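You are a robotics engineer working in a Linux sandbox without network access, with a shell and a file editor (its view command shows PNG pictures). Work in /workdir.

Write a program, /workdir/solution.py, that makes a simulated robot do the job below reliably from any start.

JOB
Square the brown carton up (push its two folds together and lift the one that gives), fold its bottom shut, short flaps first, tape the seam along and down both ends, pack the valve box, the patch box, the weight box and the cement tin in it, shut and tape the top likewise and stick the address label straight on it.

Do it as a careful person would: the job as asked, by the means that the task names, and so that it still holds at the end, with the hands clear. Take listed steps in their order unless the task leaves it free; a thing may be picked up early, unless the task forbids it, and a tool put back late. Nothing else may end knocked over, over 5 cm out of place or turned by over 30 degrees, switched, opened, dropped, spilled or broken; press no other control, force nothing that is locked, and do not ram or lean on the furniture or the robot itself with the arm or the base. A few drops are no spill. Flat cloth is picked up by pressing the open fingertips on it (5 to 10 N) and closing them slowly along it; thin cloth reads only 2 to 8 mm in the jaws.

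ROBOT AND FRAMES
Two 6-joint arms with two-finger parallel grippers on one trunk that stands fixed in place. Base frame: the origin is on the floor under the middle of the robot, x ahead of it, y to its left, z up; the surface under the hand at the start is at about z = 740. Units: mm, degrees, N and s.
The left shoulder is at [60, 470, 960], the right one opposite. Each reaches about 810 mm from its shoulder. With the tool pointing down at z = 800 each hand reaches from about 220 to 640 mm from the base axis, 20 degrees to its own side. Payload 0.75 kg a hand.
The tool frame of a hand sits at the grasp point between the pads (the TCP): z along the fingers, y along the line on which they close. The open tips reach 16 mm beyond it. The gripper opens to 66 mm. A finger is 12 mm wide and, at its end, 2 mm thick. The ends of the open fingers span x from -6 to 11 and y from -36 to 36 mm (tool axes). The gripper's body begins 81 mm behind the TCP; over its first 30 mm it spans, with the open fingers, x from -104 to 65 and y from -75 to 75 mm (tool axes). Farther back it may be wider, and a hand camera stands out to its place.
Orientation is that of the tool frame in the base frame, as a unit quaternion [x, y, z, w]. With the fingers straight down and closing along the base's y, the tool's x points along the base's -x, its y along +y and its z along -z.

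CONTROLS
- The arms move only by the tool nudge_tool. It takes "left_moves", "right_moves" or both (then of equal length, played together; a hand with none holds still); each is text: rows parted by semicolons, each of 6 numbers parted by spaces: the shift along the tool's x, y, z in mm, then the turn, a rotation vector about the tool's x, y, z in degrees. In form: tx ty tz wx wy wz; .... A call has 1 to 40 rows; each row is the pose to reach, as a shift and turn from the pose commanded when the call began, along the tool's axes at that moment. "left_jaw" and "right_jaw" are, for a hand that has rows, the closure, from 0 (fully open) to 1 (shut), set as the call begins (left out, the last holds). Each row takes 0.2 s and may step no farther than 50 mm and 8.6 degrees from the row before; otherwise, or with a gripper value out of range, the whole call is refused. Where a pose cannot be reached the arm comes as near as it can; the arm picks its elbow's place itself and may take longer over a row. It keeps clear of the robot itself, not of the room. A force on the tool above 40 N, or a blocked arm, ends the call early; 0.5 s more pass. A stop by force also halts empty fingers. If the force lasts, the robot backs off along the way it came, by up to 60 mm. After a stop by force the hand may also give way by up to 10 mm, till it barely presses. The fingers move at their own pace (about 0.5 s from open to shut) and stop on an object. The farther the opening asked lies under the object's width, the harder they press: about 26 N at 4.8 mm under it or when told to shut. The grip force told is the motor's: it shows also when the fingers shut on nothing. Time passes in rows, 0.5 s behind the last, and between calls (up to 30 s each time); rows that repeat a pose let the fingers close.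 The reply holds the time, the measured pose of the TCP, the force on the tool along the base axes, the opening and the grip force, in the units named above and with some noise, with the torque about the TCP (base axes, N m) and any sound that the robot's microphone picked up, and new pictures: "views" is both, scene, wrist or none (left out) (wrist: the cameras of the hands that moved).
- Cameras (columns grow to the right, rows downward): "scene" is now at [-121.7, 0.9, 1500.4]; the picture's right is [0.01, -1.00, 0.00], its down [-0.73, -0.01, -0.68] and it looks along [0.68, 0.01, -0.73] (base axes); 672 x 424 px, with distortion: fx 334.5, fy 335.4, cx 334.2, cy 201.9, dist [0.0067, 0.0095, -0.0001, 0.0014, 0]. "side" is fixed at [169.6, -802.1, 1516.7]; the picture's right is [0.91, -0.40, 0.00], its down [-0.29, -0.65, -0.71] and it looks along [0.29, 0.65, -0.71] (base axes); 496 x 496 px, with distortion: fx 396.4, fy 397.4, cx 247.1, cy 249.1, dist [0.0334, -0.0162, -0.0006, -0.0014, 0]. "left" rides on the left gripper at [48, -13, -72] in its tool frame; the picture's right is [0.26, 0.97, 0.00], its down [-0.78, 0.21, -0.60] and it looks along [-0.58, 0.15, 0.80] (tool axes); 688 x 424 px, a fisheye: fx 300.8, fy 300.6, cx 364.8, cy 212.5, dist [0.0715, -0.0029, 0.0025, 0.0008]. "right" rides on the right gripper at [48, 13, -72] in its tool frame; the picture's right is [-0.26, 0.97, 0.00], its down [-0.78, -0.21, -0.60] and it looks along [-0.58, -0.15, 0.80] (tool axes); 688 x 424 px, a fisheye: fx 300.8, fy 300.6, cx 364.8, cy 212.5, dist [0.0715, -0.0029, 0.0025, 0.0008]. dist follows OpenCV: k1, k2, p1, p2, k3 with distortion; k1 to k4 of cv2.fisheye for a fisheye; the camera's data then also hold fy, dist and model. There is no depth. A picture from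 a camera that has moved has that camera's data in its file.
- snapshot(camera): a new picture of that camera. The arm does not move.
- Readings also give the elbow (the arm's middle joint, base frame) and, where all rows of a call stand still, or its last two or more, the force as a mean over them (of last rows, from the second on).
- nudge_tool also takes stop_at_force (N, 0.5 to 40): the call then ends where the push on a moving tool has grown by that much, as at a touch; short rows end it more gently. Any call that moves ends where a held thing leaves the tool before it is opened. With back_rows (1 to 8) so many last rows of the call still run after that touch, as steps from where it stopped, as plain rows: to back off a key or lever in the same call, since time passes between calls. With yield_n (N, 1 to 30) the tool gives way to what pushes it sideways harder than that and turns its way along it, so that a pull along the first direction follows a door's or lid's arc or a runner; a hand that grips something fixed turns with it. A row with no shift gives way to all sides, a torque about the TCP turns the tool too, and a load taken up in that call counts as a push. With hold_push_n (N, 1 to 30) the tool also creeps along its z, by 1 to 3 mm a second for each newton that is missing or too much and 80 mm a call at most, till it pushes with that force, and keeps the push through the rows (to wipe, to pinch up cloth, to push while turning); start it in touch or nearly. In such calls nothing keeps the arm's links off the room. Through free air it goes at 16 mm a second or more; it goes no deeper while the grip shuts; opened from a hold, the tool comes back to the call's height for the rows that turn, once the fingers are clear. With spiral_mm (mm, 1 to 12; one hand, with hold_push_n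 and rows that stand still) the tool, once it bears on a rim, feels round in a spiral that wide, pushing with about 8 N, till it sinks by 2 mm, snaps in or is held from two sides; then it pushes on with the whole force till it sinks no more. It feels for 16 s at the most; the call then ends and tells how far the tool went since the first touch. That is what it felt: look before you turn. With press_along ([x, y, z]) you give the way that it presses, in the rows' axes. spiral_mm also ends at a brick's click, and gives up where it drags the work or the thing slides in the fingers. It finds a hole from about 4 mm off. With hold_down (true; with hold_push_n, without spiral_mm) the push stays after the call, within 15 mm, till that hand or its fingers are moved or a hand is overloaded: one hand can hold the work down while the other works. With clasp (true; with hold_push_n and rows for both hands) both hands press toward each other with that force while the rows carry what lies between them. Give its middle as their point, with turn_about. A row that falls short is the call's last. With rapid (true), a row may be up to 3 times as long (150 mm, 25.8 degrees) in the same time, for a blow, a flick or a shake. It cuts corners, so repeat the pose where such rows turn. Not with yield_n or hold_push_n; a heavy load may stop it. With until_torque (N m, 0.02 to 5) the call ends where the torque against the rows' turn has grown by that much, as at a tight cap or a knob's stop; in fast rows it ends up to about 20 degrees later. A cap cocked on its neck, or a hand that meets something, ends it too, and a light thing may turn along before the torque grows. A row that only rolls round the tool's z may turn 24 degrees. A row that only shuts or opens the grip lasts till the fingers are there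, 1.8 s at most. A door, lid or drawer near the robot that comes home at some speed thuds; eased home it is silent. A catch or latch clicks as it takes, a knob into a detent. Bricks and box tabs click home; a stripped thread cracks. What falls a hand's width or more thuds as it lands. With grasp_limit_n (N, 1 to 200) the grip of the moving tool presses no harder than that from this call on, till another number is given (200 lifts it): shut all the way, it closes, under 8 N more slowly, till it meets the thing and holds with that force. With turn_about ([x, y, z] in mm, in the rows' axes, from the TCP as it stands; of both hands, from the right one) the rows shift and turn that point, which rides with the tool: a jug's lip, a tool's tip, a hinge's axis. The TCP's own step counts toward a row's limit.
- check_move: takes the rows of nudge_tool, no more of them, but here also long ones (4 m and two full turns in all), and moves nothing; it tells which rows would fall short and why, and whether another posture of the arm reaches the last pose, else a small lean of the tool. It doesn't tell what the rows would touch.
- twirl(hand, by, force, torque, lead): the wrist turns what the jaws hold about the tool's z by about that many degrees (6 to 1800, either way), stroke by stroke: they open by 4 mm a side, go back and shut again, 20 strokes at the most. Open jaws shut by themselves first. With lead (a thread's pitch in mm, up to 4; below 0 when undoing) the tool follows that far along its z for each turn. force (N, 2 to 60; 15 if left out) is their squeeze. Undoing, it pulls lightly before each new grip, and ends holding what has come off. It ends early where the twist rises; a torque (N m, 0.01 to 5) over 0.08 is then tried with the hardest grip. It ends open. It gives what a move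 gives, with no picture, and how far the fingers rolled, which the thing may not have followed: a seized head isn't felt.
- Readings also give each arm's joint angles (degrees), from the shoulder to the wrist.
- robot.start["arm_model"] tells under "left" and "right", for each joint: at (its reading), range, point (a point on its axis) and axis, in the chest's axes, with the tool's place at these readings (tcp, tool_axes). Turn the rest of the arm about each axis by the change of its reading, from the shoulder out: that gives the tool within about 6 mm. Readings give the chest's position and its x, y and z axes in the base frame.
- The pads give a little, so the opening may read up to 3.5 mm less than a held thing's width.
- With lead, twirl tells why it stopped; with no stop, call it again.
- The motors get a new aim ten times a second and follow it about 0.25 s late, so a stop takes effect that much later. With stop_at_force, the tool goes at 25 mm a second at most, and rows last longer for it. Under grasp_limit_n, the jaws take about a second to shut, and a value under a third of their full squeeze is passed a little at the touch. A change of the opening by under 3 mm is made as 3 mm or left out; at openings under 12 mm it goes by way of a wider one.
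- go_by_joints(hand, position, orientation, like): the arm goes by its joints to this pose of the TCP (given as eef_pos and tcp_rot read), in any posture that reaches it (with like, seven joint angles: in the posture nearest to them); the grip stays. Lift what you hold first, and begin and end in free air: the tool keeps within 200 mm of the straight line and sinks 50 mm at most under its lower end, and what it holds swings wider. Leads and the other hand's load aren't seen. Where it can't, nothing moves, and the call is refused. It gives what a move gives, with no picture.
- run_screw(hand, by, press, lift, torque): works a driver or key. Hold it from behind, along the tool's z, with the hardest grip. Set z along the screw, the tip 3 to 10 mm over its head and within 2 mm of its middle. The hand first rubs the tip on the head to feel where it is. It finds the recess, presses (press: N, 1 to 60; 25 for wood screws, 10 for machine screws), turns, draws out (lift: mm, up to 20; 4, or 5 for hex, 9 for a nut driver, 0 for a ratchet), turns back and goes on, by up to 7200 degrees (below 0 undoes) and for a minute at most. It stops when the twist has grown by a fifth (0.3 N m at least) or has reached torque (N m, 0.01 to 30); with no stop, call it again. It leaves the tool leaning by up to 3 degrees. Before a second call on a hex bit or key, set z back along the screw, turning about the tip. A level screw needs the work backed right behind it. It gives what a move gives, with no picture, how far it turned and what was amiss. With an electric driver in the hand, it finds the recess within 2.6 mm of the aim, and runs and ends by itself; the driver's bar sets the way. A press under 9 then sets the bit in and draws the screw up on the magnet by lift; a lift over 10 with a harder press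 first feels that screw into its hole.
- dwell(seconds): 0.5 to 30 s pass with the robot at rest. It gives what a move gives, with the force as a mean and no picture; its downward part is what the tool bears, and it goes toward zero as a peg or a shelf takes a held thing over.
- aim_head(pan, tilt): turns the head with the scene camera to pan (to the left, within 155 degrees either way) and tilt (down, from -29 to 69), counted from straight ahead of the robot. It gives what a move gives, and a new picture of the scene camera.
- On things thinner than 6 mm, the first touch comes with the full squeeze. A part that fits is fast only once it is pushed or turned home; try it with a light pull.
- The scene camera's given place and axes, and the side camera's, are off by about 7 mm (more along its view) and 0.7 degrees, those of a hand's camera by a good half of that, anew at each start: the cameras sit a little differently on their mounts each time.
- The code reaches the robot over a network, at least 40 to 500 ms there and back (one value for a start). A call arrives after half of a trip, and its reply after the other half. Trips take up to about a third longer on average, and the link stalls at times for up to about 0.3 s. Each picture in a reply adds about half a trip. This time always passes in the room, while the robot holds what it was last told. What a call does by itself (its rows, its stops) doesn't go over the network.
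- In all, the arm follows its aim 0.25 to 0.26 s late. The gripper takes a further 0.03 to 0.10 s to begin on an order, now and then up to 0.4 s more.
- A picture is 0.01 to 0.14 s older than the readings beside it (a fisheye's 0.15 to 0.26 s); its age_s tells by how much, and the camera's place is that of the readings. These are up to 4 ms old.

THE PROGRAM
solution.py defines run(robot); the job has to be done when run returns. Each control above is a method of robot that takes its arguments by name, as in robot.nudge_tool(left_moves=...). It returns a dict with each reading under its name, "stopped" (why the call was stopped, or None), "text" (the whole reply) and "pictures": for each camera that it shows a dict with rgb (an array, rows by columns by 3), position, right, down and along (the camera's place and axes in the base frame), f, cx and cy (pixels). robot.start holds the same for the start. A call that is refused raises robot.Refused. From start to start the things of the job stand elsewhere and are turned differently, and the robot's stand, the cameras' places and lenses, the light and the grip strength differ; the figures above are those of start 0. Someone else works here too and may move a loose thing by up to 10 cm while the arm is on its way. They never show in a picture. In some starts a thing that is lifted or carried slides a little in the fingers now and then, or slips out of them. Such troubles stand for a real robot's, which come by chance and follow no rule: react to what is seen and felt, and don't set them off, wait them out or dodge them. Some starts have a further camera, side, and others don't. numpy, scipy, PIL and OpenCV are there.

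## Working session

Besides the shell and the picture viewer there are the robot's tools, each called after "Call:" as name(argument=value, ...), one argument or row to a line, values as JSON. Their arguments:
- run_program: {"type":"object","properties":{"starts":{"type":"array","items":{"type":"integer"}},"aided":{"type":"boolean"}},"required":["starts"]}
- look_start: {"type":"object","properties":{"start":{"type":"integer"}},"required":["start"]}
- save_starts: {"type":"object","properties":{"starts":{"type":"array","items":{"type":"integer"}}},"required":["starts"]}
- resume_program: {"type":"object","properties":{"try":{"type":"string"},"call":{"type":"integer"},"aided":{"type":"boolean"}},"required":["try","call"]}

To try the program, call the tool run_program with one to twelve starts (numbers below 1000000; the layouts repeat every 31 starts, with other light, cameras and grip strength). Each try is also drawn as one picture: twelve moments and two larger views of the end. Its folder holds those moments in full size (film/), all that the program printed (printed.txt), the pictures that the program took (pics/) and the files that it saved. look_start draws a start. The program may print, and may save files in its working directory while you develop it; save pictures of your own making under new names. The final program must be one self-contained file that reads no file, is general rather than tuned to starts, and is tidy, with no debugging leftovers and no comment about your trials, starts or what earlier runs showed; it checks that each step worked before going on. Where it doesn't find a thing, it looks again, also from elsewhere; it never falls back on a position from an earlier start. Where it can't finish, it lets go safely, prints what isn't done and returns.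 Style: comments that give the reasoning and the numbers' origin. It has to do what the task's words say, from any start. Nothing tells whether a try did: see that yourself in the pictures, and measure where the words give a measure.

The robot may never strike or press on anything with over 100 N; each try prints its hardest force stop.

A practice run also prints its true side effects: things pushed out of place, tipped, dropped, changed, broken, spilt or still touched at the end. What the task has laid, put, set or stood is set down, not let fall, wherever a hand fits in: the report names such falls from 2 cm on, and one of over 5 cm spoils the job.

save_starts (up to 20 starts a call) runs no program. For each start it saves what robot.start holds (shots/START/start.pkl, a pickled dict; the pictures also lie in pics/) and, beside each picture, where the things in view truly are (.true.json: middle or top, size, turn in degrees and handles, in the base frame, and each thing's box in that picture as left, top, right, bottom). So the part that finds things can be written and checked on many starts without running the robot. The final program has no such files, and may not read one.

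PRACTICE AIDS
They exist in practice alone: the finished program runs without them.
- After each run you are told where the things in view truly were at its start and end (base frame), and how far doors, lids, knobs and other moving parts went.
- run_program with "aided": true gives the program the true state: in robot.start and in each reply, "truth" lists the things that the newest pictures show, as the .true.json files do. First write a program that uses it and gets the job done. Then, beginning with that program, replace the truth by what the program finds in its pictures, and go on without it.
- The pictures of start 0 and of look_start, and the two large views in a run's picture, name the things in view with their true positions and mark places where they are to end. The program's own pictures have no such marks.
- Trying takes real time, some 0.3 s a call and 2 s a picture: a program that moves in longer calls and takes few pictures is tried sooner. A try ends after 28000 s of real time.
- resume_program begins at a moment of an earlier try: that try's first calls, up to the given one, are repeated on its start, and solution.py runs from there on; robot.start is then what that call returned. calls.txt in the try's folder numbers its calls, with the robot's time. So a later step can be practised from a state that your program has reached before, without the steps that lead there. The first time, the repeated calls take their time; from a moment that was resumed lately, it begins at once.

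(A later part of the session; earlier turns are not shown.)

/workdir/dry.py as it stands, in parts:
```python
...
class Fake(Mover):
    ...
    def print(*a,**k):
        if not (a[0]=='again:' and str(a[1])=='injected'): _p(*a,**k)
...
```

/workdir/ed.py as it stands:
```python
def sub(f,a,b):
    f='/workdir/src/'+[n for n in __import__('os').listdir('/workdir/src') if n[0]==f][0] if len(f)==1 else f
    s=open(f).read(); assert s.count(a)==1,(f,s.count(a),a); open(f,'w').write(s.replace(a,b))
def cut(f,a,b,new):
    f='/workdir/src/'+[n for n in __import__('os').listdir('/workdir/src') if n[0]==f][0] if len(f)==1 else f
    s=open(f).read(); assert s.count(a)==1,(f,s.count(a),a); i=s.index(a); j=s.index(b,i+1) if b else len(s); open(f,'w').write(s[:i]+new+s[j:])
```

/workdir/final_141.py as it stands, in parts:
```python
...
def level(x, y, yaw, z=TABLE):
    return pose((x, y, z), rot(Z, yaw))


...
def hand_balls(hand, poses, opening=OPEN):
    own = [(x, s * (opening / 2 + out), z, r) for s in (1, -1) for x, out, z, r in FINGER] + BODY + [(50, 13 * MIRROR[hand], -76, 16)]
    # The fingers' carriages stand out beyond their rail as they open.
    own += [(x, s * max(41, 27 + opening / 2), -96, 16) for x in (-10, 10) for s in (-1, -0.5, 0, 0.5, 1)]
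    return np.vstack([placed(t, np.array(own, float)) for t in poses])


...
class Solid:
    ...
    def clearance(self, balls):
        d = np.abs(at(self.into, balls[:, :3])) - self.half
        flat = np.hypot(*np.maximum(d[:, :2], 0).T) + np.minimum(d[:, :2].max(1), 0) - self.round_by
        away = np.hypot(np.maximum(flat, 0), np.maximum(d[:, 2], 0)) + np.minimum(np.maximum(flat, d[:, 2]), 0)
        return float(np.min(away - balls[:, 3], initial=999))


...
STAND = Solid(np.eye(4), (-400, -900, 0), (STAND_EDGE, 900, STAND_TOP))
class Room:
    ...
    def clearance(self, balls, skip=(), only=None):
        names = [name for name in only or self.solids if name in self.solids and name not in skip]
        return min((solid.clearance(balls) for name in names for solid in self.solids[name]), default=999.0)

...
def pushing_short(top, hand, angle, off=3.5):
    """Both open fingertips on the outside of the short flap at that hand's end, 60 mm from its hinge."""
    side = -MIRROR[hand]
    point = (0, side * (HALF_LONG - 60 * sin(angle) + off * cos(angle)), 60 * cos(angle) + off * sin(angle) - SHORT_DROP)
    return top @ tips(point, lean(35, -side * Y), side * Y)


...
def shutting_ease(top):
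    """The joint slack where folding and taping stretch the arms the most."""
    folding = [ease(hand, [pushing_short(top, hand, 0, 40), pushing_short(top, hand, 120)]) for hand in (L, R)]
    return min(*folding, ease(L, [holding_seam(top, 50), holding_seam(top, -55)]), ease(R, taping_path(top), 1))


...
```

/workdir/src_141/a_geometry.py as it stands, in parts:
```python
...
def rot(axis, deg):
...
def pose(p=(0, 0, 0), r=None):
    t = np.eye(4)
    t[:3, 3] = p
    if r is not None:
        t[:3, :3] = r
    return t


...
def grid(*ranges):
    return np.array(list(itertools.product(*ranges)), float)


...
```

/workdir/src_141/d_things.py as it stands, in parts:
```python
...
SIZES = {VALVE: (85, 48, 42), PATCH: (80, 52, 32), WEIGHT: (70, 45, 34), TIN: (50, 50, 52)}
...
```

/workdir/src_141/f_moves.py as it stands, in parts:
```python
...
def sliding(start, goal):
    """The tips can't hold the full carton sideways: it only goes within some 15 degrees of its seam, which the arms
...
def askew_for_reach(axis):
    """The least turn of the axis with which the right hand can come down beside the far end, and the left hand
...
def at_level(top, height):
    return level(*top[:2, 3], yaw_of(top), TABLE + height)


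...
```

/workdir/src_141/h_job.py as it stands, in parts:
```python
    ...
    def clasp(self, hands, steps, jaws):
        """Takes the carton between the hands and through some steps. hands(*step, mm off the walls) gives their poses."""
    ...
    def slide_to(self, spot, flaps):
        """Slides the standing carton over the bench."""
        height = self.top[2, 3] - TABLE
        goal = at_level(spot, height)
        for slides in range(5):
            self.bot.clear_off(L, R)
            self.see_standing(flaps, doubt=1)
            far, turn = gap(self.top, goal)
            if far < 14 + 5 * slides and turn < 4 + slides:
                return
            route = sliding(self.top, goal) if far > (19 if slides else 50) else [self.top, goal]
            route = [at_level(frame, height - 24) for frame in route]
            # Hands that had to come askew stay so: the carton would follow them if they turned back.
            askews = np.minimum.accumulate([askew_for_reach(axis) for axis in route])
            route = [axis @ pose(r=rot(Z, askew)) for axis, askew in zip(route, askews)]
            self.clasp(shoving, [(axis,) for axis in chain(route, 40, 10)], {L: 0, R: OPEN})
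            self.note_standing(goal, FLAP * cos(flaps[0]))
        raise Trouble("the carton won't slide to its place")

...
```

View /workdir/v/a.png

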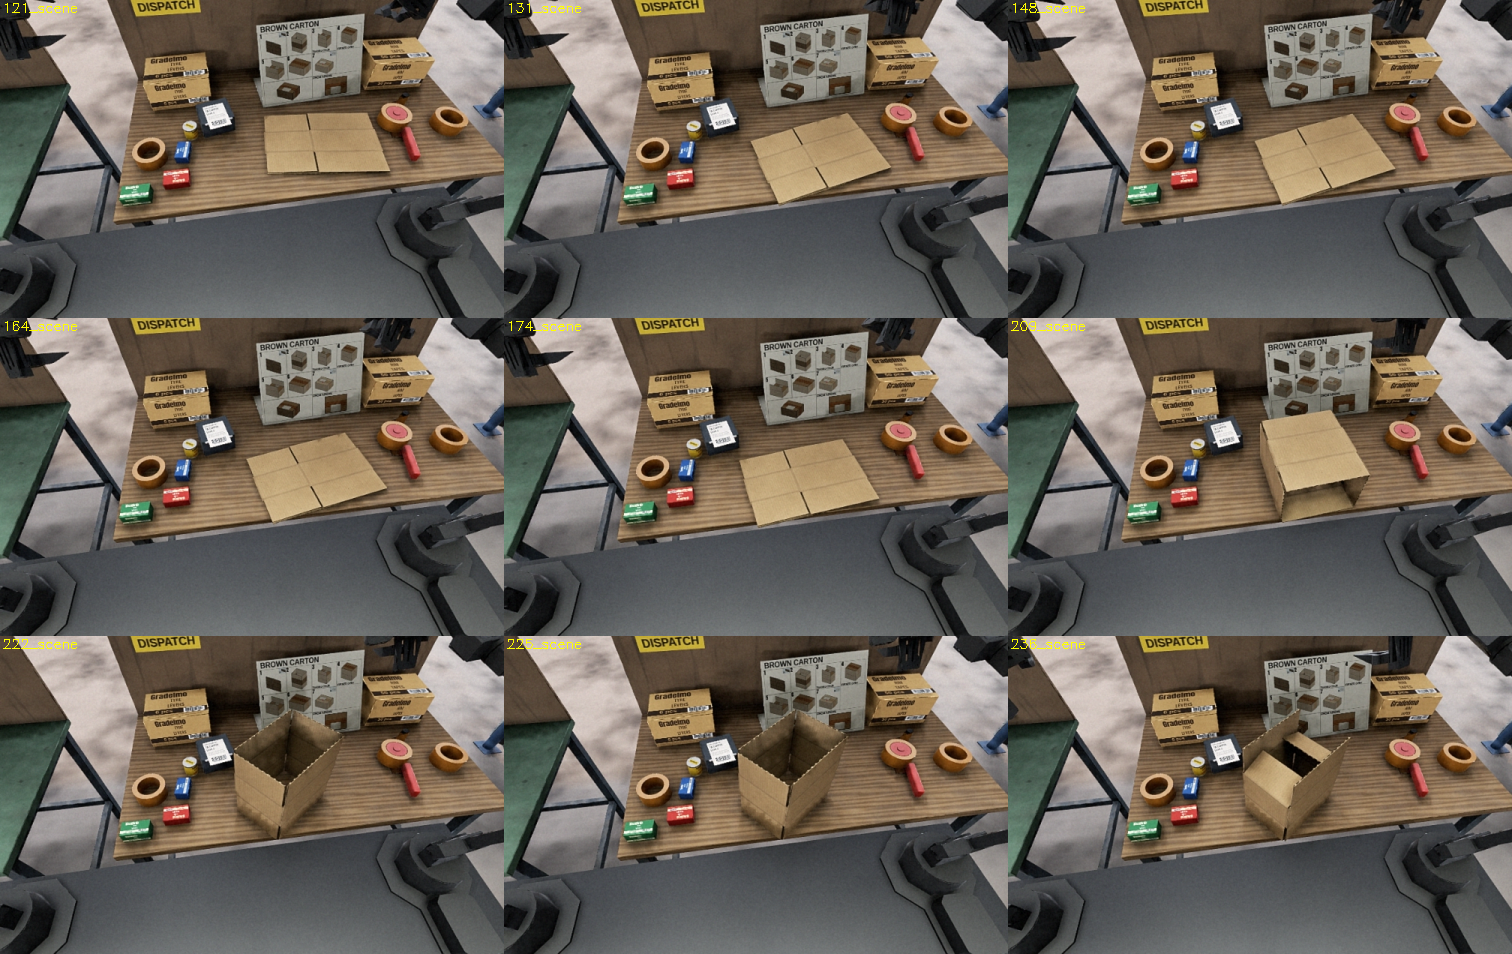

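```bash
cd /workdir && grep -n "def shutting_ease" -B22 -A16 src/f_moves.py; sed -n 132,162p src/g_job.py; grep -n "def on_flat" -A6 src/f_moves.py; grep -n "def press" -A16 src/*.py; python3 build.py dev tries=6 letgo=1
```

```text
106-def on_handle(slant, twist=0, along=-192, height=-5, roll=0):
107-    """The right hand on the gun's handle, in the gun's frame. A pinch can't keep the gun from tipping; so the hand
108-    slants toward the nose, and the handle's tail comes to rest against the palm. Overloaded, it rolls round the fingers."""
109-    return pose((along, 33, height), rot(Z, twist) @ axes(lean(slant, X), -Y) @ rot(Z, -roll))
110-
111-
112-def rolling(top, along, height, pitch, bank=0.0, swing=8.0):
113-    """The gun's frame with its roller over the seam. At pitch 0 its nose points to the carton's -y, at 90 down; the
114-    bank lifts the hand. At the carton's ends the handle swings a little toward the robot, or the arm would not reach."""
115-    return top @ pose((0, along, height), rot(Z, swing * cos(pitch)) @ axes(-X, x=-Y * cos(pitch) - Z * sin(pitch)) @ rot(X, -bank))
116-
117-
118-# How the gun comes to hang in the jaws (as for on_handle), till the hand's camera has told it more exactly.
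119-USUAL_HOLD = (48, 0, -194, -9)
120-
121-
122-def taping_path(top, hold=USUAL_HOLD):
123-    """The right hand's way with the gun: to the far end and up it, along the seam, down the near end and off."""
124-    stations = ((-185, 0, 118), (-150, -38, 153), (-113, 35, 90), (110, 0, 90), (148, -6, 19, 7, 12), (160, 110, 70))
125-    return [rolling(top, *s) @ on_handle(*hold) for s in stations]
126-
127-
128:def shutting_ease(top):
129-    """The joint slack where folding and taping stretch the arms the most."""
130-    folding = [ease(hand, [pushing_short(top, hand, 0, 40), pushing_short(top, hand, 120)]) for hand in (L, R)]
131-    return min(*folding, ease(L, [holding_seam(top, 50), holding_seam(top, -55)]), ease(R, taping_path(top), 1))
132-
133-
134-def gun_path(gun):
135-    """Look, approach, grip and lift. The jaws may come a little askew, to keep the wrist's roll off its end."""
136-    def path(twist):
137-        tool = gun @ on_handle(12, twist)
138-        return [shifted(tool, gun[:3, :3] @ (60, 10, 150)), backed(tool, 60), tool, shifted(tool, 170 * Z)]
139-    return max(map(path, (0, 4, -4, 8, -8, 12, -12)), key=lambda poses: min(8, ease(R, poses, 1)))
140-
141-
142-def laying_down(gun, hold):
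143-    """The gun hangs nose down, so its nose comes on the bench first, and the hand then sinks round that point.
144-    The pads turn about a point some mm behind the TCP. However deep the grip, the fingertips stay off the bench."""
    # ------------------------------------------------------------ planning

    def margin(self, paths, names=FIXED):
        """How well the hands can follow their poses: mm of room, or twice the degrees of joint slack if that is less."""
        return min(min(self.room.clearance(hand_balls(hand, chain(path, 40, 20)), only=names), 2 * ease(hand, path))
                   for hand, path in paths.items())

    def squaring_margin(self, flat, names=FIXED):
        margin = self.room.clearance(flat_balls(flat), only=names)
        margin = margin if margin < 0 else min(margin, self.margin(squaring_paths(flat), names))
        lying = lying_frame((*lying_spot(flat)[:2, 3], yaw_of(flat), 0))
        return margin if margin < 0 else min(margin, self.margin({R: standing_path(lying, self.taping_spot)}, names))

    def next_drag(self, flat, names=FIXED):
        """(point, shift, frames) of the drag that brings the flat carton nearest to its spot and touches least."""
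        goal, options = flat_balls(self.squaring_spot)[:, :3], []
        for spot in grid((0, -90, 90), (-40, -110, -185, -240, -330), [0]):
            point = at(flat, spot)
            way = at(self.squaring_spot, spot) - point
            for aside_by in (0, 20, -20) if point[0] > self.room.front + 20 else ():
                shift = way * min(1, 70 / (norm(way) + 1)) + aside_by * Y
                frames = dragged(flat, point, shift)
                balls = [flat_balls(frame) for frame in frames[1:]]
                if norm(shift) > 8:
                    squeeze = max(0, 10 - self.room.clearance(np.vstack(balls), only=names))
                    options.append((np.linalg.norm(balls[-1][:, :3] - goal, axis=1).mean() + 2 * squeeze, point, shift, frames))
        for _, point, shift, frames in sorted(options, key=lambda o: o[0]):
            if self.margin({R: [on_flat(point, 60), on_flat(point, 0), on_flat(point + shift, 0)]}) > 6:
                return point, shift, frames
        raise Trouble("the flat carton is out of reach")

16:def on_flat(point, height):
17-    """The right hand's shut fingertips on the flat carton; steep, so that the pads are on the card."""
18-    return tips((*point[:2], TABLE + 13 + height), lean(12, Y), Y)
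19-
20-
21-def dragged(flat, point, shift):
22-    """The flat carton's frames as a fingertip drags it: it swings in behind the finger like a trailer.
src/c_robot.py:258:    def press(self, steps, gives, most=12):
src/c_robot.py-259-        """Moves hands on step by step till each bears with its give."""
src/c_robot.py-260-        for _ in range(most):
src/c_robot.py-261-            steps = {hand: step for hand, step in steps.items() if not self.arm[hand].bears(step, gives[hand])}
src/c_robot.py-262-            if not steps:
src/c_robot.py-263-                return
src/c_robot.py-264-            self.shift(steps, mm=3)
src/c_robot.py-265-        raise Trouble("a hand meets nothing where it should")
src/c_robot.py-266-
src/c_robot.py-267-    def grip(self, jaws, rows=4, **options):
src/c_robot.py-268-        self.send({hand: [self.arm[hand].aim] * rows for hand in jaws}, jaws, **options)
src/c_robot.py-269-
src/c_robot.py-270-    def raw_view(self, camera):
src/c_robot.py-271-        self.call("snapshot", camera=camera)
src/c_robot.py-272-        return View(self.reply["pictures"][camera])
src/c_robot.py-273-
src/c_robot.py-274-    def see(self, camera="scene"):
2852 lines
```

Call:
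run_program(
  starts=[112,115],
  aided=true,
)

```text
start 112: the program ran to its end; ended at 1491 s after 633 calls; force stops 0; side effects: none; picture: runs/142_start112/film.png
truly, at the start (base frame, mm): brown carton middle [383.0, -177.0, 742.0], turned -85.0 degrees; valve box middle [310.0, 129.0, 761.0], turned -22.0 degrees; brown carton inside top [339.0, -181.0, 828.0], turned -85.0 degrees; patch box middle [327.0, 247.0, 756.0], turned 3.0 degrees; weight box middle [453.0, 143.0, 757.0], turned -133.0 degrees; cement tin middle [399.0, 9.0, 766.0], turned 175.0 degrees; address label middle [576.0, 36.0, 815.0], turned -118.0 degrees; brown carton left bottom flap middle [291.0, -150.0, 749.0], turned to 0.0 degrees (shut 90.0, open 0.0); brown carton left wall middle [380.0, -142.0, 749.0], turned to 2.0 degrees (shut 90.0, open 0.0); brown carton front bottom flap middle [290.0, -185.0, 742.0], turned to 0.0 degrees (shut 90.0, open 0.0); brown carton left top flap middle [470.0, -135.0, 749.0], turned to 0.0 degrees (shut 90.0, open 0.0); brown carton front top flap middle [477.0, -169.0, 742.0], turned to 0.0 degrees (shut 90.0, open 0.0); brown carton back bottom flap middle [304.0, -355.0, 752.0], turned to 0.0 degrees (shut 90.0, open 0.0); brown carton back wall middle [398.0, -346.0, 752.0], turned to 178.0 degrees (shut 90.0, open 0.0); brown carton right bottom flap middle [311.0, -389.0, 745.0], turned to -0.0 degrees (shut 90.0, open 0.0); brown carton right wall middle [401.0, -382.0, 745.0], turned to 2.0 degrees (shut 90.0, open 0.0)
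truly, at the end (base frame, mm): brown carton middle [463.0, -133.0, 792.0], turned -52.0 degrees; valve box middle [458.0, -207.0, 768.0], turned 125.0 degrees; brown carton inside top [394.0, -186.0, 748.0], turned -52.0 degrees; patch box middle [340.0, -179.0, 763.0], turned -52.0 degrees; weight box middle [401.0, -134.0, 764.0], turned 127.0 degrees; cement tin middle [399.0, -257.0, 773.0], turned -156.0 degrees; address label middle [434.0, -162.0, 845.0], turned -142.0 degrees; brown carton right top flap middle [442.0, -250.0, 839.0], turned to 90.0 degrees (shut 90.0, open 0.0); brown carton back top flap middle [361.0, -215.0, 843.0], turned to 90.1 degrees (shut 90.0, open 0.0); brown carton front top flap middle [428.0, -159.0, 843.0], turned to 90.3 degrees (shut 90.0, open 0.0); brown carton right wall middle [469.0, -284.0, 792.0], turned to 88.8 degrees (shut 90.0, open 0.0); brown carton left top flap middle [347.0, -125.0, 839.0], turned to 90.0 degrees (shut 90.0, open 0.0)
truly, parts that move: brown carton left bottom flap turns from 90 (shut) to 0 (open) degrees: 0 at the start, 0 to 115.9 on the way, 89.7 at the end; brown carton left wall turns from 90 (shut) to 0 (open) degrees: 2 at the start, 2 to 130.9 on the way, 88.8 at the end; brown carton front bottom flap turns from 90 (shut) to 0 (open) degrees: 0 at the start, -0.8 to 90.3 on the way, 90 at the end; brown carton left top flap turns from 90 (shut) to 0 (open) degrees: 0 at the start, 0 to 115 on the way, 90 at the end; brown carton front top flap turns from 90 (shut) to 0 (open) degrees: 0 at the start, -0.7 to 90.3 on the way, 90.3 at the end; brown carton back bottom flap turns from 90 (shut) to 0 (open) degrees: 0 at the start, -1.2 to 90.3 on the way, 90 at the end; brown carton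 back wall turns from 90 (shut) to 0 (open) degrees: 178 at the start, 49.1 to 178 on the way, 91.2 at the end; brown carton right bottom flap turns from 90 (shut) to 0 (open) degrees: -0 at the start, -0 to 119.2 on the way, 89.7 at the end
reached step 21

start 115: the program ran to its end; ended at 1548 s after 703 calls; force stops 0; side effects: none; picture: runs/142_start115/film.png
truly, at the start (base frame, mm): valve box middle [318.0, -77.0, 761.0], turned -86.0 degrees; brown carton inside top [422.0, -263.0, 828.0], turned -97.0 degrees; patch box middle [342.0, 25.0, 756.0], turned 169.0 degrees; weight box middle [467.0, 140.0, 757.0], turned -9.0 degrees; cement tin middle [402.0, -67.0, 766.0], turned -125.0 degrees; address label middle [572.0, 13.0, 815.0], turned -78.0 degrees; brown carton left wall middle [471.0, -234.0, 749.0], turned to 2.0 degrees (shut 90.0, open 0.0); brown carton front bottom flap middle [374.0, -257.0, 742.0], turned to 0.0 degrees (shut 90.0, open 0.0); brown carton left bottom flap middle [382.0, -222.0, 749.0], turned to 0.0 degrees (shut 90.0, open 0.0); brown carton back wall middle [445.0, -437.0, 752.0], turned to 178.0 degrees (shut 90.0, open 0.0); brown carton back bottom flap middle [352.0, -425.0, 752.0], turned to 0.0 degrees (shut 90.0, open 0.0); brown carton left top flap middle [560.0, -245.0, 749.0], turned to 0.0 degrees (shut 90.0, open 0.0); brown carton front top flap middle [560.0, -280.0, 742.0], turned to 0.0 degrees (shut 90.0, open 0.0); brown carton right wall middle [441.0, -472.0, 745.0], turned to 2.0 degrees (shut 90.0, open 0.0); brown carton right bottom flap middle [351.0, -460.0, 745.0], turned to -0.0 degrees (shut 90.0, open 0.0); brown carton back top flap middle [538.0, -449.0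, 752.0], turned to 0.0 degrees (shut 90.0, open 0.0)
truly, at the end (base frame, mm): brown carton middle [449.0, -143.0, 792.0], turned -50.0 degrees; valve box middle [446.0, -220.0, 768.0], turned 127.0 degrees; brown carton inside top [382.0, -198.0, 748.0], turned -50.0 degrees; patch box middle [324.0, -195.0, 763.0], turned -49.0 degrees; weight box middle [382.0, -143.0, 764.0], turned 129.0 degrees; cement tin middle [381.0, -264.0, 773.0], turned -81.0 degrees; address label middle [411.0, -172.0, 845.0], turned -140.0 degrees; brown carton right top flap middle [432.0, -258.0, 839.0], turned to 90.0 degrees (shut 90.0, open 0.0); brown carton back top flap middle [347.0, -225.0, 843.0], turned to 90.1 degrees (shut 90.0, open 0.0); brown carton front top flap middle [416.0, -170.0, 843.0], turned to 90.3 degrees (shut 90.0, open 0.0); brown carton right wall middle [459.0, -291.0, 792.0], turned to 90.5 degrees (shut 90.0, open 0.0)
truly, parts that move: brown carton left wall turns from 90 (shut) to 0 (open) degrees: 2 at the start, 2 to 132.6 on the way, 90.5 at the end; brown carton front bottom flap turns from 90 (shut) to 0 (open) degrees: 0 at the start, 0 to 90.3 on the way, 90 at the end; brown carton left bottom flap turns from 90 (shut) to 0 (open) degrees: 0 at the start, 0 to 108.8 on the way, 89.7 at the end; brown carton back wall turns from 90 (shut) to 0 (open) degrees: 178 at the start, 47.4 to 178 on the way, 89.5 at the end; brown carton back bottom flap turns from 90 (shut) to 0 (open) degrees: 0 at the start, -2.2 to 90.3 on the way, 90 at the end; brown carton left top flap turns from 90 (shut) to 0 (open) degrees: 0 at the start, 0 to 112.9 on the way, 90 at the end; brown carton front top flap turns from 90 (shut) to 0 (open) degrees: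 0 at the start, -1.1 to 90.3 on the way, 90.3 at the end; brown carton right wall turns from 90 (shut) to 0 (open) degrees: 2 at the start, 2 to 132.6 on the way, 90.5 at the end
again: the left hand has lost what it held [('pack', 2603), ('take', 1918), ('move', 776)]
Trying again, as the left hand has lost what it held.
reached step 21
```

```bash
cd /workdir; grep -n "flat\b\|margin\|plan\|=== done [234] " runs/142_start115/log.txt | cut -c1-210 | head -30; grep -n "slide the carton back" -B8 runs/142_start11[25]/log.txt | cut -c1-230; grep -n "def bears" -B8 -A8 src/c_robot.py; sed -n 20,36p src/f_moves.py
```

```text
3:#37 flat [ 487.7 -143.9   -7.6] 0.70 no carton in truth
11:#48 plan [380. -60.] 0 margin 25 front 255.0 350.0 [1.9 0.6] touch 18 12
36:#99 === done 2 make room cpu 3 t 197.3
37:#102 flat [ 487.8 -143.9   -7.6] 0.70 no carton in truth
38:#102 margin -198.0 136.66619772687335 7.646211910992228
39:#111 flat [ 358.6 -105.6   13.5] 0.72 no carton in truth
40:#111 margin -198.0 50.4100917624634 13.496122853672315
41:#119 flat [441.7 -85.  -12.8] 0.67 no carton in truth
42:#119 margin -198.0 66.54431206402856 12.81694129707728
43:#129 flat [383.5 -55.   -2.8] 0.69 no carton in truth
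44:#129 margin 25.360130717963784 6.113226242802109 2.8382606175346727
58:#164 === done 3 square the carton up cpu 3 t None
64:#180 === done 4 stand it up cpu 3 t None
runs/142_start112/log.txt-215-#441 standing [349.9 -53.8  19.1   0.7   1.9  -3.2  -1.    2. ] 0.58 no carton in truth
runs/142_start112/log.txt-216-#443 flip left [ 10. -15.  95.   0. -25. 128.] False
runs/142_start112/log.txt-217-#449 give -3 7.9 [-6.1 13.3  5.2] [10.6 -5.8 -3.4]
runs/142_start112/log.txt-218-#450 give -5 11.4 [-10.8  20.7   9.6] [ 6.6 -9.3 -3.2]
runs/142_start112/log.txt-219-#452 carried K [ 394.5 -189.   792.4] yaw 37.1 l_z 0.00 h_z 1.00 th 89 lb=89 rb=89 fb=90 kb=90 lt=0 rt=-1
runs/142_start112/log.txt-220-#452  l at [309.8 -79.1 825.1] err [-4.   0.1 -2.6] [ 0.2  0.5 -0.5] F [-5.6 14.7  5.8] w 0.0
runs/142_start112/log.txt-221-#452  r at [ 490.7 -292.6  825.6] err [ 3.7 -7.   0.1] [-0.8 -0.4 -0.9] F [-15.4  -3.5   5.1] w 65.6
runs/142_start112/log.txt-222-#457 standing [ 394.9 -189.    36.8    1.     0.8   -1.3   -0.6    0.4] 0.58 K [ 394.5 -188.7  792. ] yaw 37.6 l_z 0.00 h_z 1.00 th 90 lt=0 rt=-1 ft=0 kt=0
runs/142_start112/log.txt:223:#457 === done 14 slide the carton back cpu 1 t None
--
runs/142_start115/log.txt-242-#505 standing [ 417.5 -169.    39.    -0.8    1.5   -0.4    1.4   -0.1] 0.60 K [ 415.9 -172.3  792. ] yaw 38.8 l_z -0.00 h_z 1.00 th 90 lt=0 rt=0 ft=0 kt=-1
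runs/142_start115/log.txt-243-#511 give -3 3.2 [-8.2 14.5  4.5] [30.2 -0.5 -9.5]
runs/142_start115/log.txt-244-#512 give -5 7.9 [-10.   17.3   5.2] [29.7 -1.4 -9.4]
runs/142_start115/log.txt-245-#513 give -7 11.8 [-12.8  20.5   5.9] [30.5 -2.9 -8.4]
runs/142_start115/log.txt-246-#515 carried K [ 382.3 -198.   792.4] yaw 38.9 l_z 0.00 h_z 1.00 th 90 lb=89 rb=89 fb=90 kb=90 lt=0 rt=0 ft=0
runs/142_start115/log.txt-247-#515  l at [311.9 -79.5 826.2] err [-3.1  1.1 -1.5] [ 0.3  0.4 -0.4] F [-5.1 14.8  6.5] w 0.0
runs/142_start115/log.txt-248-#515  r at [ 489.1 -291.2  825.1] err [ 3.3 -6.9 -0.4] [-0.8 -0.4 -0.8] F [-18.7  -6.5   5.2] w 65.5
runs/142_start115/log.txt-249-#520 standing [ 384.3 -194.6   39.3   -1.6    1.6   -0.5   -1.4    0. ] 0.57 K [ 382.3 -198.1  792. ] yaw 38.7 l_z -0.00 h_z 1.00 th 90 lt=0 rt=0 ft=0 kt=-1
runs/142_start115/log.txt:250:#520 === done 14 slide the carton back cpu 2 t None
122-    def carry(self, balls):
123-        """Notes that the jaws hold something. balls: its shape in the tool's frame."""
124-        self.load, self.load_width = balls, self.width
125-
126-    def lag(self, way):
127-        """By how many mm the hand trails its aim in that direction; the arm gives 0.4 to 2 mm for each newton."""
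128-        return (self.aim - self.pose)[:3, 3] @ unit(way)
129-
130:    def bears(self, way, give):
131-        """Whether the hand trails by that give, or reads 30 N in a touch: at 40 the controller would stop."""
132-        return self.lag(way) > (give if norm(self.force) < 30 else 2)
133-
134-    def halt(self):
135-        """The controller's aim is now near where the hand has got to; only a joint move makes it known exactly again."""
136-        self.aim, self.told, self.bias, self.adrift = self.pose.copy(), self.read.copy(), np.zeros(6), True
137-
138-    def aimed_joints(self):

def dragged(flat, point, shift):
    """The flat carton's frames as a fingertip drags it: it swings in behind the finger like a trailer.

    Its friction acts as if spread 135 mm round a point 185 mm from the left fold (from drags at nine points)."""
    frames, count = [flat], math.ceil(norm(shift) / 15)
    for k in range(count):
        lever = point + shift * k / count - at(frames[-1], (0, -185, 0))
        turn = math.degrees(np.cross(lever, shift / count)[2] / (135 ** 2 + lever @ lever))
        frames.append(pose(point + shift * (k + 1) / count, rot(Z, turn)) @ pose(-point - shift * k / count) @ frames[-1])
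    return frames


def at_left_fold(flat, out, height, slant=22):
    return flat @ tips((0, out, height), lean(slant, -Y), -Y)
```

```bash
cd /workdir && sed -n 108,160p runs/141_start115/calls.txt | awk '{printf "%s:%.1f:%s ", $1,$2-p,substr($4,1,4); p=$2}'; echo; sed -n 100,257p src/c_robot.py
```

```text
108:215.7:nudg 109:1.7:nudg 110:2.9:nudg 111:0.4:snap 112:3.9:nudg 113:1.9:nudg 114:1.0:nudg 115:1.2:nudg 116:1.0:nudg 117:1.2:nudg 118:1.6:nudg 119:5.9:nudg 120:1.5:nudg 121:1.0:nudg 122:1.0:go_b 123:1.3:nudg 124:1.0:go_b 125:2.5:nudg 126:0.3:snap 127:3.7:nudg 128:1.9:nudg 129:1.0:nudg 130:1.2:nudg 131:1.1:nudg 132:1.2:nudg 133:1.6:nudg 134:5.9:nudg 135:1.4:nudg 136:1.1:nudg 137:1.1:go_b 138:1.0:nudg 139:1.1:go_b 140:2.5:nudg 141:0.3:snap 142:3.8:nudg 143:1.9:nudg 144:1.0:nudg 145:1.0:nudg 146:1.1:nudg 147:2.0:nudg 148:1.6:nudg 149:3.3:nudg 150:0.3:snap 151:4.3:nudg 152:3.5:nudg 153:1.2:nudg 154:1.3:nudg 155:1.4:nudg 156:1.1:nudg 157:1.0:nudg 158:1.0:nudg 159:1.1:nudg 160:1.0:nudg 
    masses = (elbow + wrist) / 2 + wrist + 110 * tool[:3, 2]
    on_shoulder = ((shoulder + elbow) / 2 + masses - 3 * shoulder) @ out / 1000
    on_elbow = (masses - 2 * elbow) @ out / 1000
    return vec(0, 1.55 * on_shoulder, 0.7 * on_elbow, 0, 0, 0), vec(0.2, 0.62 + 0.5 * abs(on_shoulder), 0.46, 0.3, 0.3, 0.3)


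class Arm:
    """aim is the true pose that is wanted; told is what the controller got, with sag, friction and errors allowed for."""

    def __init__(self, hand):
        self.hand = hand
        self.side, self.bias = np.zeros(6), np.zeros(6)
        self.jaw, self.load, self.load_width, self.adrift = OPEN, None, 0.0, True
        self.q = self.pose = self.read = self.aim = self.told = self.force = self.width = None

    def take(self, reply):
        h = self.hand
        self.read = pose(reply[h + "_eef_pos"], Rotation.from_quat(reply[h + "_tcp_rot"]).as_matrix())
        self.q = np.delete(np.array(reply[h + "_joint angles"], float), 2) + ZERO[h]
        self.pose = fk(h, self.q)
        self.force, self.width = np.array(reply[h + "_ft_force"], float), reply[h + "_grip_width"]

    def carry(self, balls):
        """Notes that the jaws hold something. balls: its shape in the tool's frame."""
        self.load, self.load_width = balls, self.width

    def lag(self, way):
        """By how many mm the hand trails its aim in that direction; the arm gives 0.4 to 2 mm for each newton."""
        return (self.aim - self.pose)[:3, 3] @ unit(way)

    def bears(self, way, give):
        """Whether the hand trails by that give, or reads 30 N in a touch: at 40 the controller would stop."""
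        return self.lag(way) > (give if norm(self.force) < 30 else 2)

    def halt(self):
        """The controller's aim is now near where the hand has got to; only a joint move makes it known exactly again."""
        self.aim, self.told, self.bias, self.adrift = self.pose.copy(), self.read.copy(), np.zeros(6), True

    def aimed_joints(self):
        q = ik(self.hand, self.aim, self.q)
        return self.q if q is None else q

    def order(self, q, before):
        """The joint readings to ask for, so that the arm gets from before to q."""
        self.side = np.clip(self.side + (q - before) / 0.15, -1, 1)
        self.bias = self.bias * np.exp(-np.abs(q - before).max() / 40)
        sag, friction = softness(self.hand, q)
        return q - ZERO[self.hand] - sag + self.side * friction + self.bias


class Bot:
    def __init__(self, robot):
        self.robot = robot
        self.arm = {hand: Arm(hand) for hand in (L, R)}
        self.errors = np.zeros(len(SPREAD))
        self.casts = {}
        self.reply, self.heard = None, []
        self.take(robot.start)
        for arm in self.arm.values():
            arm.halt()

    def take(self, reply):
        self.reply = reply
        self.heard += re.findall(r"\w+", " ".join(re.findall(r"heard:(.*)", reply.get("text", ""))))
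        for arm in self.arm.values():
            if arm.hand + "_eef_pos" in reply:
                arm.take(reply)
            # After any stop the controller holds both arms where they are.
            if reply.get("stopped"):
                arm.halt()

    def call(self, control, **arguments):
        try:
            self.take(getattr(self.robot, control)(**arguments))
        except self.robot.Refused as refusal:
            raise Trouble(f"{control} was refused: {refusal}") from None
        stopped = str(self.reply.get("stopped") or "")
        for hand, arm in self.arm.items():
            if arm.load is not None and (arm.width < arm.load_width - 12 or f"{hand} hand): the held thing left" in stopped):
                arm.load = None
                raise Trouble(f"the {hand} hand has lost what it held")
        if stopped:
            raise Trouble(f"a move was {stopped}")
        # A row that falls short shifts the controller's aim, and may end the call for both arms.
        # By a few mm, that does no harm till the next joint move.
        for hand, words in re.findall(r"(left|right) hand out of reach(.*)", self.reply.get("text", "")) * (control == "nudge_tool"):
            arm, short = self.arm[hand], max(map(float, re.findall(r"([\d.]+) (?:mm|degrees)", words)), default=99)
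            arm.adrift = True
            if short > 6 or np.any(gap(arm.aim, arm.pose) > vec(25, 8)):
                for moved in (name for name in self.arm if name + "_moves" in arguments):
                    self.arm[moved].halt()
                raise Trouble(f"the {hand} arm fell short")

    def jump(self, hand, q):
        """Goes by the joints: the only way to bend the wrist the other way."""
        arm = self.arm[hand]
        if q[4] * arm.q[4] < 0: log("flip", hand, q, arm.load is not None)  # dev
        order = arm.order(q, arm.q)
        told = fk(hand, order)
        self.call("go_by_joints", hand=hand, position=told[:3, 3].tolist(), like=np.insert(order, 2, 0).tolist(),
                  orientation=Rotation.from_matrix(told[:3, :3]).as_quat().tolist())
        arm.aim, arm.told, arm.adrift = fk(hand, q), told, False

    def send(self, paths, jaws=None, rest=0, **options):
        """Plays the hands' poses together, one a row, and then rests for some rows. jaws: openings in mm."""
        count = max(map(len, paths.values())) + rest
        paths = {hand: (list(path) + [path[-1]] * count)[:count] for hand, path in paths.items()}
        orders = {}
        for hand, path in paths.items():
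            arm = self.arm[hand]
            first = arm.aimed_joints()
            joints = follow(hand, path, first)
            if joints is None:
                raise Trouble(f"the {hand} arm can't reach {path[-1][:3, 3].round()}")
            orders[hand] = [arm.told] + [fk(hand, arm.order(q, before)) for before, q in zip([first] + joints, joints)]
        for hand, opening in (jaws or {}).items():
            self.arm[hand].jaw = opening
            options[hand + "_jaw"] = float(np.clip(1 - opening / OPEN, 0, 1))
        rows = []
        for k in range(count):
            parts = max(len(between(order[k], order[k + 1], 49, 8.4)) for order in orders.values())
            rows += [(k, {hand: blend(order[k], order[k + 1], (i + 1) / parts) for hand, order in orders.items()}) for i in range(parts)]
        for begin in range(0, len(rows), 40):
            batch = rows[begin:begin + 40]
            for hand in paths:
                arm = self.arm[hand]
                steps = [inv(arm.told) @ row[hand] for _, row in batch]
                options[hand + "_moves"] = ";".join(" ".join(f"{v:.3f}" for v in (*t[:3, 3], *logr(t[:3, :3]))) for t in steps)
                arm.told, arm.aim = batch[-1][1][hand], paths[hand][batch[-1][0]]
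            self.call("nudge_tool", **options)

    def move(self, goals, mm=30, deg=6, **options):
        """Straight lines to a pose, or through a list of them; the hands pass their corners together."""
        goals = {hand: [self.arm[hand].aim] + (goal if isinstance(goal, list) else [goal]) for hand, goal in goals.items()}
        paths = {hand: [] for hand in goals}
        for k in range(1, max(map(len, goals.values()))):
            legs = {hand: (goal[min(k, len(goal)) - 1], goal[min(k, len(goal) - 1)]) for hand, goal in goals.items()}
            count = max(len(between(a, b, mm, deg)) for a, b in legs.values())
            for hand, (a, b) in legs.items():
                paths[hand] += [blend(a, b, (i + 1) / count) for i in range(count)]
        self.send(paths, **options)

    def shift(self, shifts, **options):
        self.move({hand: shifted(self.arm[hand].aim, d) for hand, d in shifts.items()}, **options)

    def settle(self, *hands):
        """Makes up for what friction has left. Only for hands in free air: in touch it would press."""
        for hand in hands:
            arm = self.arm[hand]
            if gap(arm.aim, arm.pose)[0] > 8: log("settle", hand, gap(arm.aim, arm.pose)[0])  # dev
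            if gap(arm.aim, arm.pose)[0] > 22:
                raise Trouble(f"the {hand} hand has met something")
            miss = arm.aimed_joints() - arm.q
            off = np.abs(miss) > 0.12
            arm.bias = arm.bias + miss * (off & (miss * arm.side > 0))
            arm.side = np.where(off, np.sign(miss), arm.side)
        self.send({hand: [self.arm[hand].aim] for hand in hands}, rest=1)
```

```bash
cd /workdir && cat > t69.py <<'EOF'
import numpy as np, importlib.util
spec=importlib.util.spec_from_file_location('S','final_141.py'); S=importlib.util.module_from_spec(spec); spec.loader.exec_module(S)
L,R=S.L,S.R
for yaw in (35,38,41):
    print('yaw',yaw,'  x=',*['%9d'%x for x in range(372,433,12)])
    for y in range(-152,-213,-10):
        row=[]
        for x in range(372,433,12):
            top=S.level(x,y,yaw,S.TABLE+S.ON_BOTTOM)
            st=S.STAND.clearance(S.hand_balls(L,[S.pushing_short(top,L,a,o) for a,o in ((0,40),(0,0),(60,0),(120,0))]))
            row.append('%5.0f/%3.0f'%(S.shutting_ease(top),st))
        print('  y=%d  '%y,*row)
EOF
python3 t69.py; cat exp42.py; sed -n 1,60p build.py
```

```text
yaw 35   x=       372       384       396       408       420       432
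  y=-152       4/ 50     3/ 61     3/ 72     3/ 83     4/ 95     4/106
  y=-162       5/ 50     5/ 61     5/ 72     5/ 83     6/ 95     6/106
  y=-172       6/ 50     6/ 61     7/ 72     7/ 83     8/ 95     6/106
  y=-182       8/ 50     8/ 61     9/ 72     9/ 83     9/ 95     6/106
  y=-192      10/ 50    10/ 61    10/ 72     9/ 83     7/ 95     6/106
  y=-202      10/ 50     9/ 61     8/ 72     6/ 83     5/ 95     3/106
  y=-212       8/ 50     6/ 61     5/ 72     3/ 83     1/ 95    -1/106
yaw 38   x=       372       384       396       408       420       432
  y=-152       7/ 42     6/ 53     6/ 64     6/ 75     6/ 86     6/ 98
  y=-162       8/ 42     8/ 53     8/ 64     8/ 75     8/ 86     8/ 98
  y=-172       9/ 42     9/ 53     9/ 64     9/ 75    10/ 86    10/ 98
  y=-182      11/ 42    11/ 53    11/ 64    10/ 75     9/ 86     8/ 98
  y=-192      11/ 42    10/ 53     9/ 64     8/ 75     7/ 86     5/ 98
  y=-202       9/ 42     8/ 53     7/ 64     6/ 75     4/ 86     2/ 98
  y=-212       7/ 42     6/ 53     4/ 64     3/ 75     1/ 86    -2/ 98
yaw 41   x=       372       384       396       408       420       432
  y=-152      10/ 35    10/ 45     9/ 56     9/ 67     9/ 78     9/ 90
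  y=-162      11/ 35    11/ 45    11/ 56    11/ 67    11/ 78    10/ 90
  y=-172      13/ 35    12/ 45    12/ 56    12/ 67    11/ 78     9/ 90
  y=-182      13/ 35    12/ 45    11/ 56    10/ 67     9/ 78     7/ 90
  y=-192      11/ 35    10/ 45     9/ 56     7/ 67     6/ 78     5/ 90
  y=-202       8/ 35     7/ 45     6/ 56     5/ 67     3/ 78     1/ 90
  y=-212       6/ 35     5/ 45     3/ 56     2/ 67    -0/ 78    -3/ 90
_fl = Job.fold_long; DONE = set(); FIRST_LABEL = []
def fold_long(self, begun=False):
    side = round(self.top[2, 3])
    y = self.label[1, 3]; x = self.label[0, 3]
    natural = abs(x - 606) < 14 and 66 < y < 110
    if not natural and side not in DONE:
        DONE.add(side); s = self.taping_spot
        bad = level(max(s[0, 3] + 14, 412), -172, 51, s[2, 3]); log("FORCING", bad[:2, 3])
        self.slide_to(bad, HALF_FOLDED[0]); log("forced ease", ease(R, taping_path(self.top), 1))
    return _fl(self, begun)
Job.fold_long = fold_long
# build.py final | build.py dev [stop=K] [from=RUN[_start]:STAGE] [exp=file] [letgo=1]
import sys,glob,pickle,base64,zlib,re
src=''.join(open(f).read() for f in sorted(glob.glob('/workdir/src/*.py')))
opt=dict(a.split('=') for a in sys.argv[2:])
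if sys.argv[1]=='final':
    # lines that end in "# dev" are logging for development only
    src=''.join(l for l in src.splitlines(True) if not l.rstrip().endswith('# dev'))
else:
    res=None
    if 'from' in opt:
        r,k=opt['from'].split(':'); d=glob.glob('/workdir/runs/%s*'%r); assert len(d)==1,d
        b=open('%s/stage%02d.pkl'%(d[0],int(k)),'rb').read(); res=base64.b64encode(zlib.compress(b))
        print('resume try',d[0].split('/')[-1],'call',pickle.loads(b)[1])
    src+=open('/workdir/devtail.py').read()+'RESUME = %r\nSTOP = %s\nLETGO = %s\nTRIES = %s\nLATER = %s\n'%(res,opt.get('stop',99),opt.get('letgo',0),opt.get('tries',4),opt.get('call',0))
    if 'exp' in opt: src+=open(opt['exp']).read()
open('/workdir/solution.py','w').write(src); compile(src,'solution.py','exec'); print(len(src.splitlines()),'lines')
```

```bash
cd /workdir && python3 - <<'EOF'
from ed import *
cut('h','''            if far < 14 + 5 * slides and turn < 4 + slides:''','''            self.clasp(shoving,''','''            # The arms have some 25 mm and 6 degrees of play round each place, and a correction may itself go astray.
            play = 20 + 4 * slides if slides else 15
            if far < play and turn < play / 4:
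                return
            route = sliding(self.top, goal) if far > (play if slides else 50) else [self.top, goal]
            route = [at_level(frame, height - 24) for frame in route]
            askews = [askew_for_reach(axis) for axis in route]
            # The full carton lines up with the hands. The empty one sticks to their tips, and would follow if they turned back.
            if len(self.goods) == len(SIZES):
                askews = np.minimum.accumulate(askews)
            route = [axis @ pose(r=rot(Z, askew)) for axis, askew in zip(route, askews)]
''')
sub('g','''        for spot in grid((0, -90, 90), (-40, -110, -185, -240, -330), [0]):
''','''        spots = grid((0, -90, 90), (-40, -110, -185, -240, -330), [0])
        # In some postures the joints' friction alone nearly trips the force stop; so after trouble the points take turns.
        for spot in spots[self.again % 2::2] if self.again else spots:
''')
EOF
grep -n "def grid" -A4 src/*.py; sed -n 314,338p src/h_job.py; grep -n "def hold_for_taping" -A26 src/h_job.py
```

```text
src/a_geometry.py:138:def grid(*ranges):
src/a_geometry.py-139-    return np.array(list(itertools.product(*ranges)), float)
src/a_geometry.py-140-
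src/a_geometry.py-141-
src/a_geometry.py-142-def block(xs, ys, zs):
    def slide_to(self, spot, flaps):
        """Slides the standing carton over the bench."""
        height = self.top[2, 3] - TABLE
        goal = at_level(spot, height)
        for slides in range(5):
            self.bot.clear_off(L, R)
            self.see_standing(flaps, doubt=1)
            far, turn = gap(self.top, goal)
            # The arms have some 25 mm and 6 degrees of play round each place, and a correction may itself go astray.
            play = 20 + 4 * slides if slides else 15
            if far < play and turn < play / 4:
                return
            route = sliding(self.top, goal) if far > (play if slides else 50) else [self.top, goal]
            route = [at_level(frame, height - 24) for frame in route]
            askews = [askew_for_reach(axis) for axis in route]
            # The full carton lines up with the hands. The empty one sticks to their tips, and would follow if they turned back.
            if len(self.goods) == len(SIZES):
                askews = np.minimum.accumulate(askews)
            route = [axis @ pose(r=rot(Z, askew)) for axis, askew in zip(route, askews)]
            self.clasp(shoving, [(axis,) for axis in chain(route, 40, 10)], {L: 0, R: OPEN})
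            self.note_standing(goal, FLAP * cos(flaps[0]))
        raise Trouble("the carton won't slide to its place")

    def see_roll(self):
        """By how many degrees the taped carton is still to be turned over."""
206:    def hold_for_taping(self):
207-        """If the folding has pushed the carton out of the gun's reach, it is let go, slid back and shut again."""
208-        if self.holding_shut():
209-            self.see_standing(SHUT, doubt=0)
210-        if not self.holding_shut() or ease(R, taping_path(self.top), 1) < 2 * self.again:
211-            self.bot.back_off(L)
212-            self.see_flaps(SHUT, HALF_FOLDED[2])
213-            if self.shut:
214-                self.hold_shut()
215-            else:
216-                self.fold_long(begun=True)
217-        self.bot.move({L: holding_seam(self.top, -55)}, mm=8)
218-
219-    def lay_tape(self):
220-        bot = self.bot
221-        if self.again:
222-            self.put_gun_back()
223-        bot.clear_off(R)
224-        self.hold_for_taping()
225-        top = self.top = at_level(self.see_far_end()[1], self.top[2, 3] - TABLE)
226-        self.take_gun()
227-        bot.travel(R, taping_path(top, self.hold), 1)
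228-        self.see_held_gun()
229-        self.tape_wall(-1, self.at_far_end, TAPE_HEIGHTS[::-1])
230-        self.hover((-148, -4, 140), (-146, 10, 115), (-136, 38, 100), (-113, 35, 90))
231-        for height in range(14, -10, -2):
232-            if self.roll((-113, height, 90), mm=4) or self.overpressed(-Z):
```

```bash
cd /workdir && python3 - <<'EOF'
from ed import *
sub('h','if slides else 15','if slides else 16')
EOF
grep -h -m1 " label \[" runs/140_start91/log.txt; for s in 118 119 120 121 122 123 124 125 126 127 128; do l=$((s%31)); f=$(ls -d runs/1[23]*_start$((l+62)) runs/1[23]*_start$((l+93)) 2>/dev/null | head -20); for d in $f; do [ -f $d/log.txt ] && { echo -n "$s: "; grep -h -m1 " label \[" $d/log.txt; break; }; done; done; cat devtail.py | head -80
```

```text
#38 label [591.8  48. ] 8.6
118: #38 label [520.5 168.6] 7.2
119: #38 label [577.2  86.3] -9.7
120: #38 label [555.3  14. ] 19.0
121: #38 label [558.2  30.8] 0.2
122: #38 label [591.8  49. ] 8.3
123: #38 label [548.9 186.6] -5.3
124: #38 label [559.6  27.1] 0.0
125: #38 label [571.5 147. ] 31.0
126: #38 label [555.4 143. ] -1.4
127: #38 label [579.3 168.5] -15.0
128: #38 label [570.2   9.4] -31.5


# ======== development harness (not part of the final program)
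import base64, pickle, time, traceback, zlib
np.set_printoptions(precision=1, suppress=True, linewidth=220)
LOG = open("log.txt", "w")
def log(*a):
    print("#%d" % Spy.n, *a, file=LOG); LOG.flush()
class Spy:
    n = 0; T = {}
    def __init__(s, robot):
        s.r = robot; s.start = robot.start; s.Refused = robot.Refused; s.note(robot.start)
    def note(s, o):
        if o.get("pictures") and "truth" in o:
            Spy.T = {t["name"] + ("2" if t["name"] == "spare tape roll" and t["centre"][1] < -100 else ""): t for t in o["truth"]}
            pickle.dump(Spy.T, open("truth%03d.pkl" % Spy.n, "wb"))
    def __getattr__(s, name):
        def f(**k):
            try: o = getattr(s.r, name)(**k)
            except s.r.Refused as e:
                log("REFUSED", name, str(e)[:200]); raise
            Spy.n += 1; s.note(o)
            extra = [l for l in o["text"].split("\n") if not l.startswith(("t:", "left_", "right_", "chest", "head", "left joints", "right joints", "taken", "stop", "picture", "scene", "left:", "right:"))]
            if extra or o.get("stopped"): log(name, str(o.get("stopped") or "")[:90], " | ".join(extra)[:200], *([o[h + "_ft_force"] for h in (L, R)] if o.get("stopped") else []))
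            return o
        return f
def freeze(o):
    if isinstance(o, (Spy, View)): return None
    if isinstance(o, dict): return {k: freeze(v) for k, v in o.items() if k != "reply"}
    if type(o) in (list, tuple): return type(o)(freeze(v) for v in o)
    if type(o).__name__ in globals() and hasattr(o, "__dict__"): return {"__class__": type(o).__name__, **freeze(vars(o))}
    return o
def thaw(o):
    if isinstance(o, dict):
        d = {k: thaw(v) for k, v in o.items() if k != "__class__"}
        if "__class__" not in o: return d
        c = globals()[o["__class__"]]; x = c.__new__(c); vars(x).update(d); return x
    if type(o) in (list, tuple): return type(o)(thaw(v) for v in o)
    return o
def truth_carton(T):
    th = None
    for n, s in (("left", 1), ("right", 1), ("back", -1)):
        t = T.get("brown carton %s wall" % n)
        if t: th = t["now"] if s > 0 else 180 - t["now"]
    if th is None: th = 90
    c, s = cos(th), sin(th)
    v = vec(-c, s, 0); n = vec(s, c, 0)
    mid = {"front": -85 * v - 1.75 * Y, "back": 85 * v + 1.75 * Y, "left": 120 * X + 1.75 * n, "right": -120 * X - 1.75 * n}
    a, b = [], []
    for k, m in mid.items():
        t = T.get("brown carton" if k == "front" else "brown carton %s wall" % k)
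        if t: a.append(m); b.append(t["centre"])
        for e, sg in (("top", 1), ("bottom", -1)):
            t = T.get("brown carton %s %s flap" % (k, e))
            if t: a.append(m + sg * Z * (51 if k in ("front", "back") else 47)); b.append(t["pivot"])
    if len(a) < 3: return None, th
    a, b = np.array(a), np.array(b, float)
    r = Rotation.align_vectors(b - b.mean(0), a - a.mean(0))[0].as_matrix()
    return pose(b.mean(0) - r @ a.mean(0), r), th
def carton_words():
    T = Spy.T; K, th = truth_carton(T)
    if K is None: return "no carton in truth"
    fl = " ".join("%s%s=%d" % (k[0] if k != "back" else "k", e[0], T["brown carton %s %s flap" % (k, e)]["now"]) for e in ("bottom", "top") for k in ("left", "right", "front", "back") if "brown carton %s %s flap" % (k, e) in T)
    return "K %s yaw %.1f l_z %.2f h_z %.2f th %.0f %s" % (K[:3, 3], wrap(yaw_of(K) - 90, 180), K[2, 0], K[2, 2], th, fl)
def rep(tag="", hands=(L, R)):
    for h in hands:
        a = JOB.bot.arm[h]
        log(tag, h[0], "at", a.pose[:3, 3], "err", a.pose[:3, 3] - a.aim[:3, 3], logr(a.pose[:3, :3] @ a.aim[:3, :3].T), "F", a.force, "w", a.width)
def kt(tag=""):
    JOB.bot.see(); log(tag, carton_words())
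_see = Bot.see
def see(self, camera="scene"):
    v = _see(self, camera)
    cv2.imwrite("s%03d_%s.png" % (Spy.n, camera), v.rgb[:, :, ::-1])
    pickle.dump(({k: x for k, x in vars(v).items() if k not in ("rgb", "tone")}, self.casts[camera], {h: a.pose for h, a in self.arm.items()}), open("s%03d_%s.pkl" % (Spy.n, camera), "wb"))
    return v
Bot.see = see
_print = print
def print(*a, **k):
    if "file" not in k: log("PRINT", *a)
```

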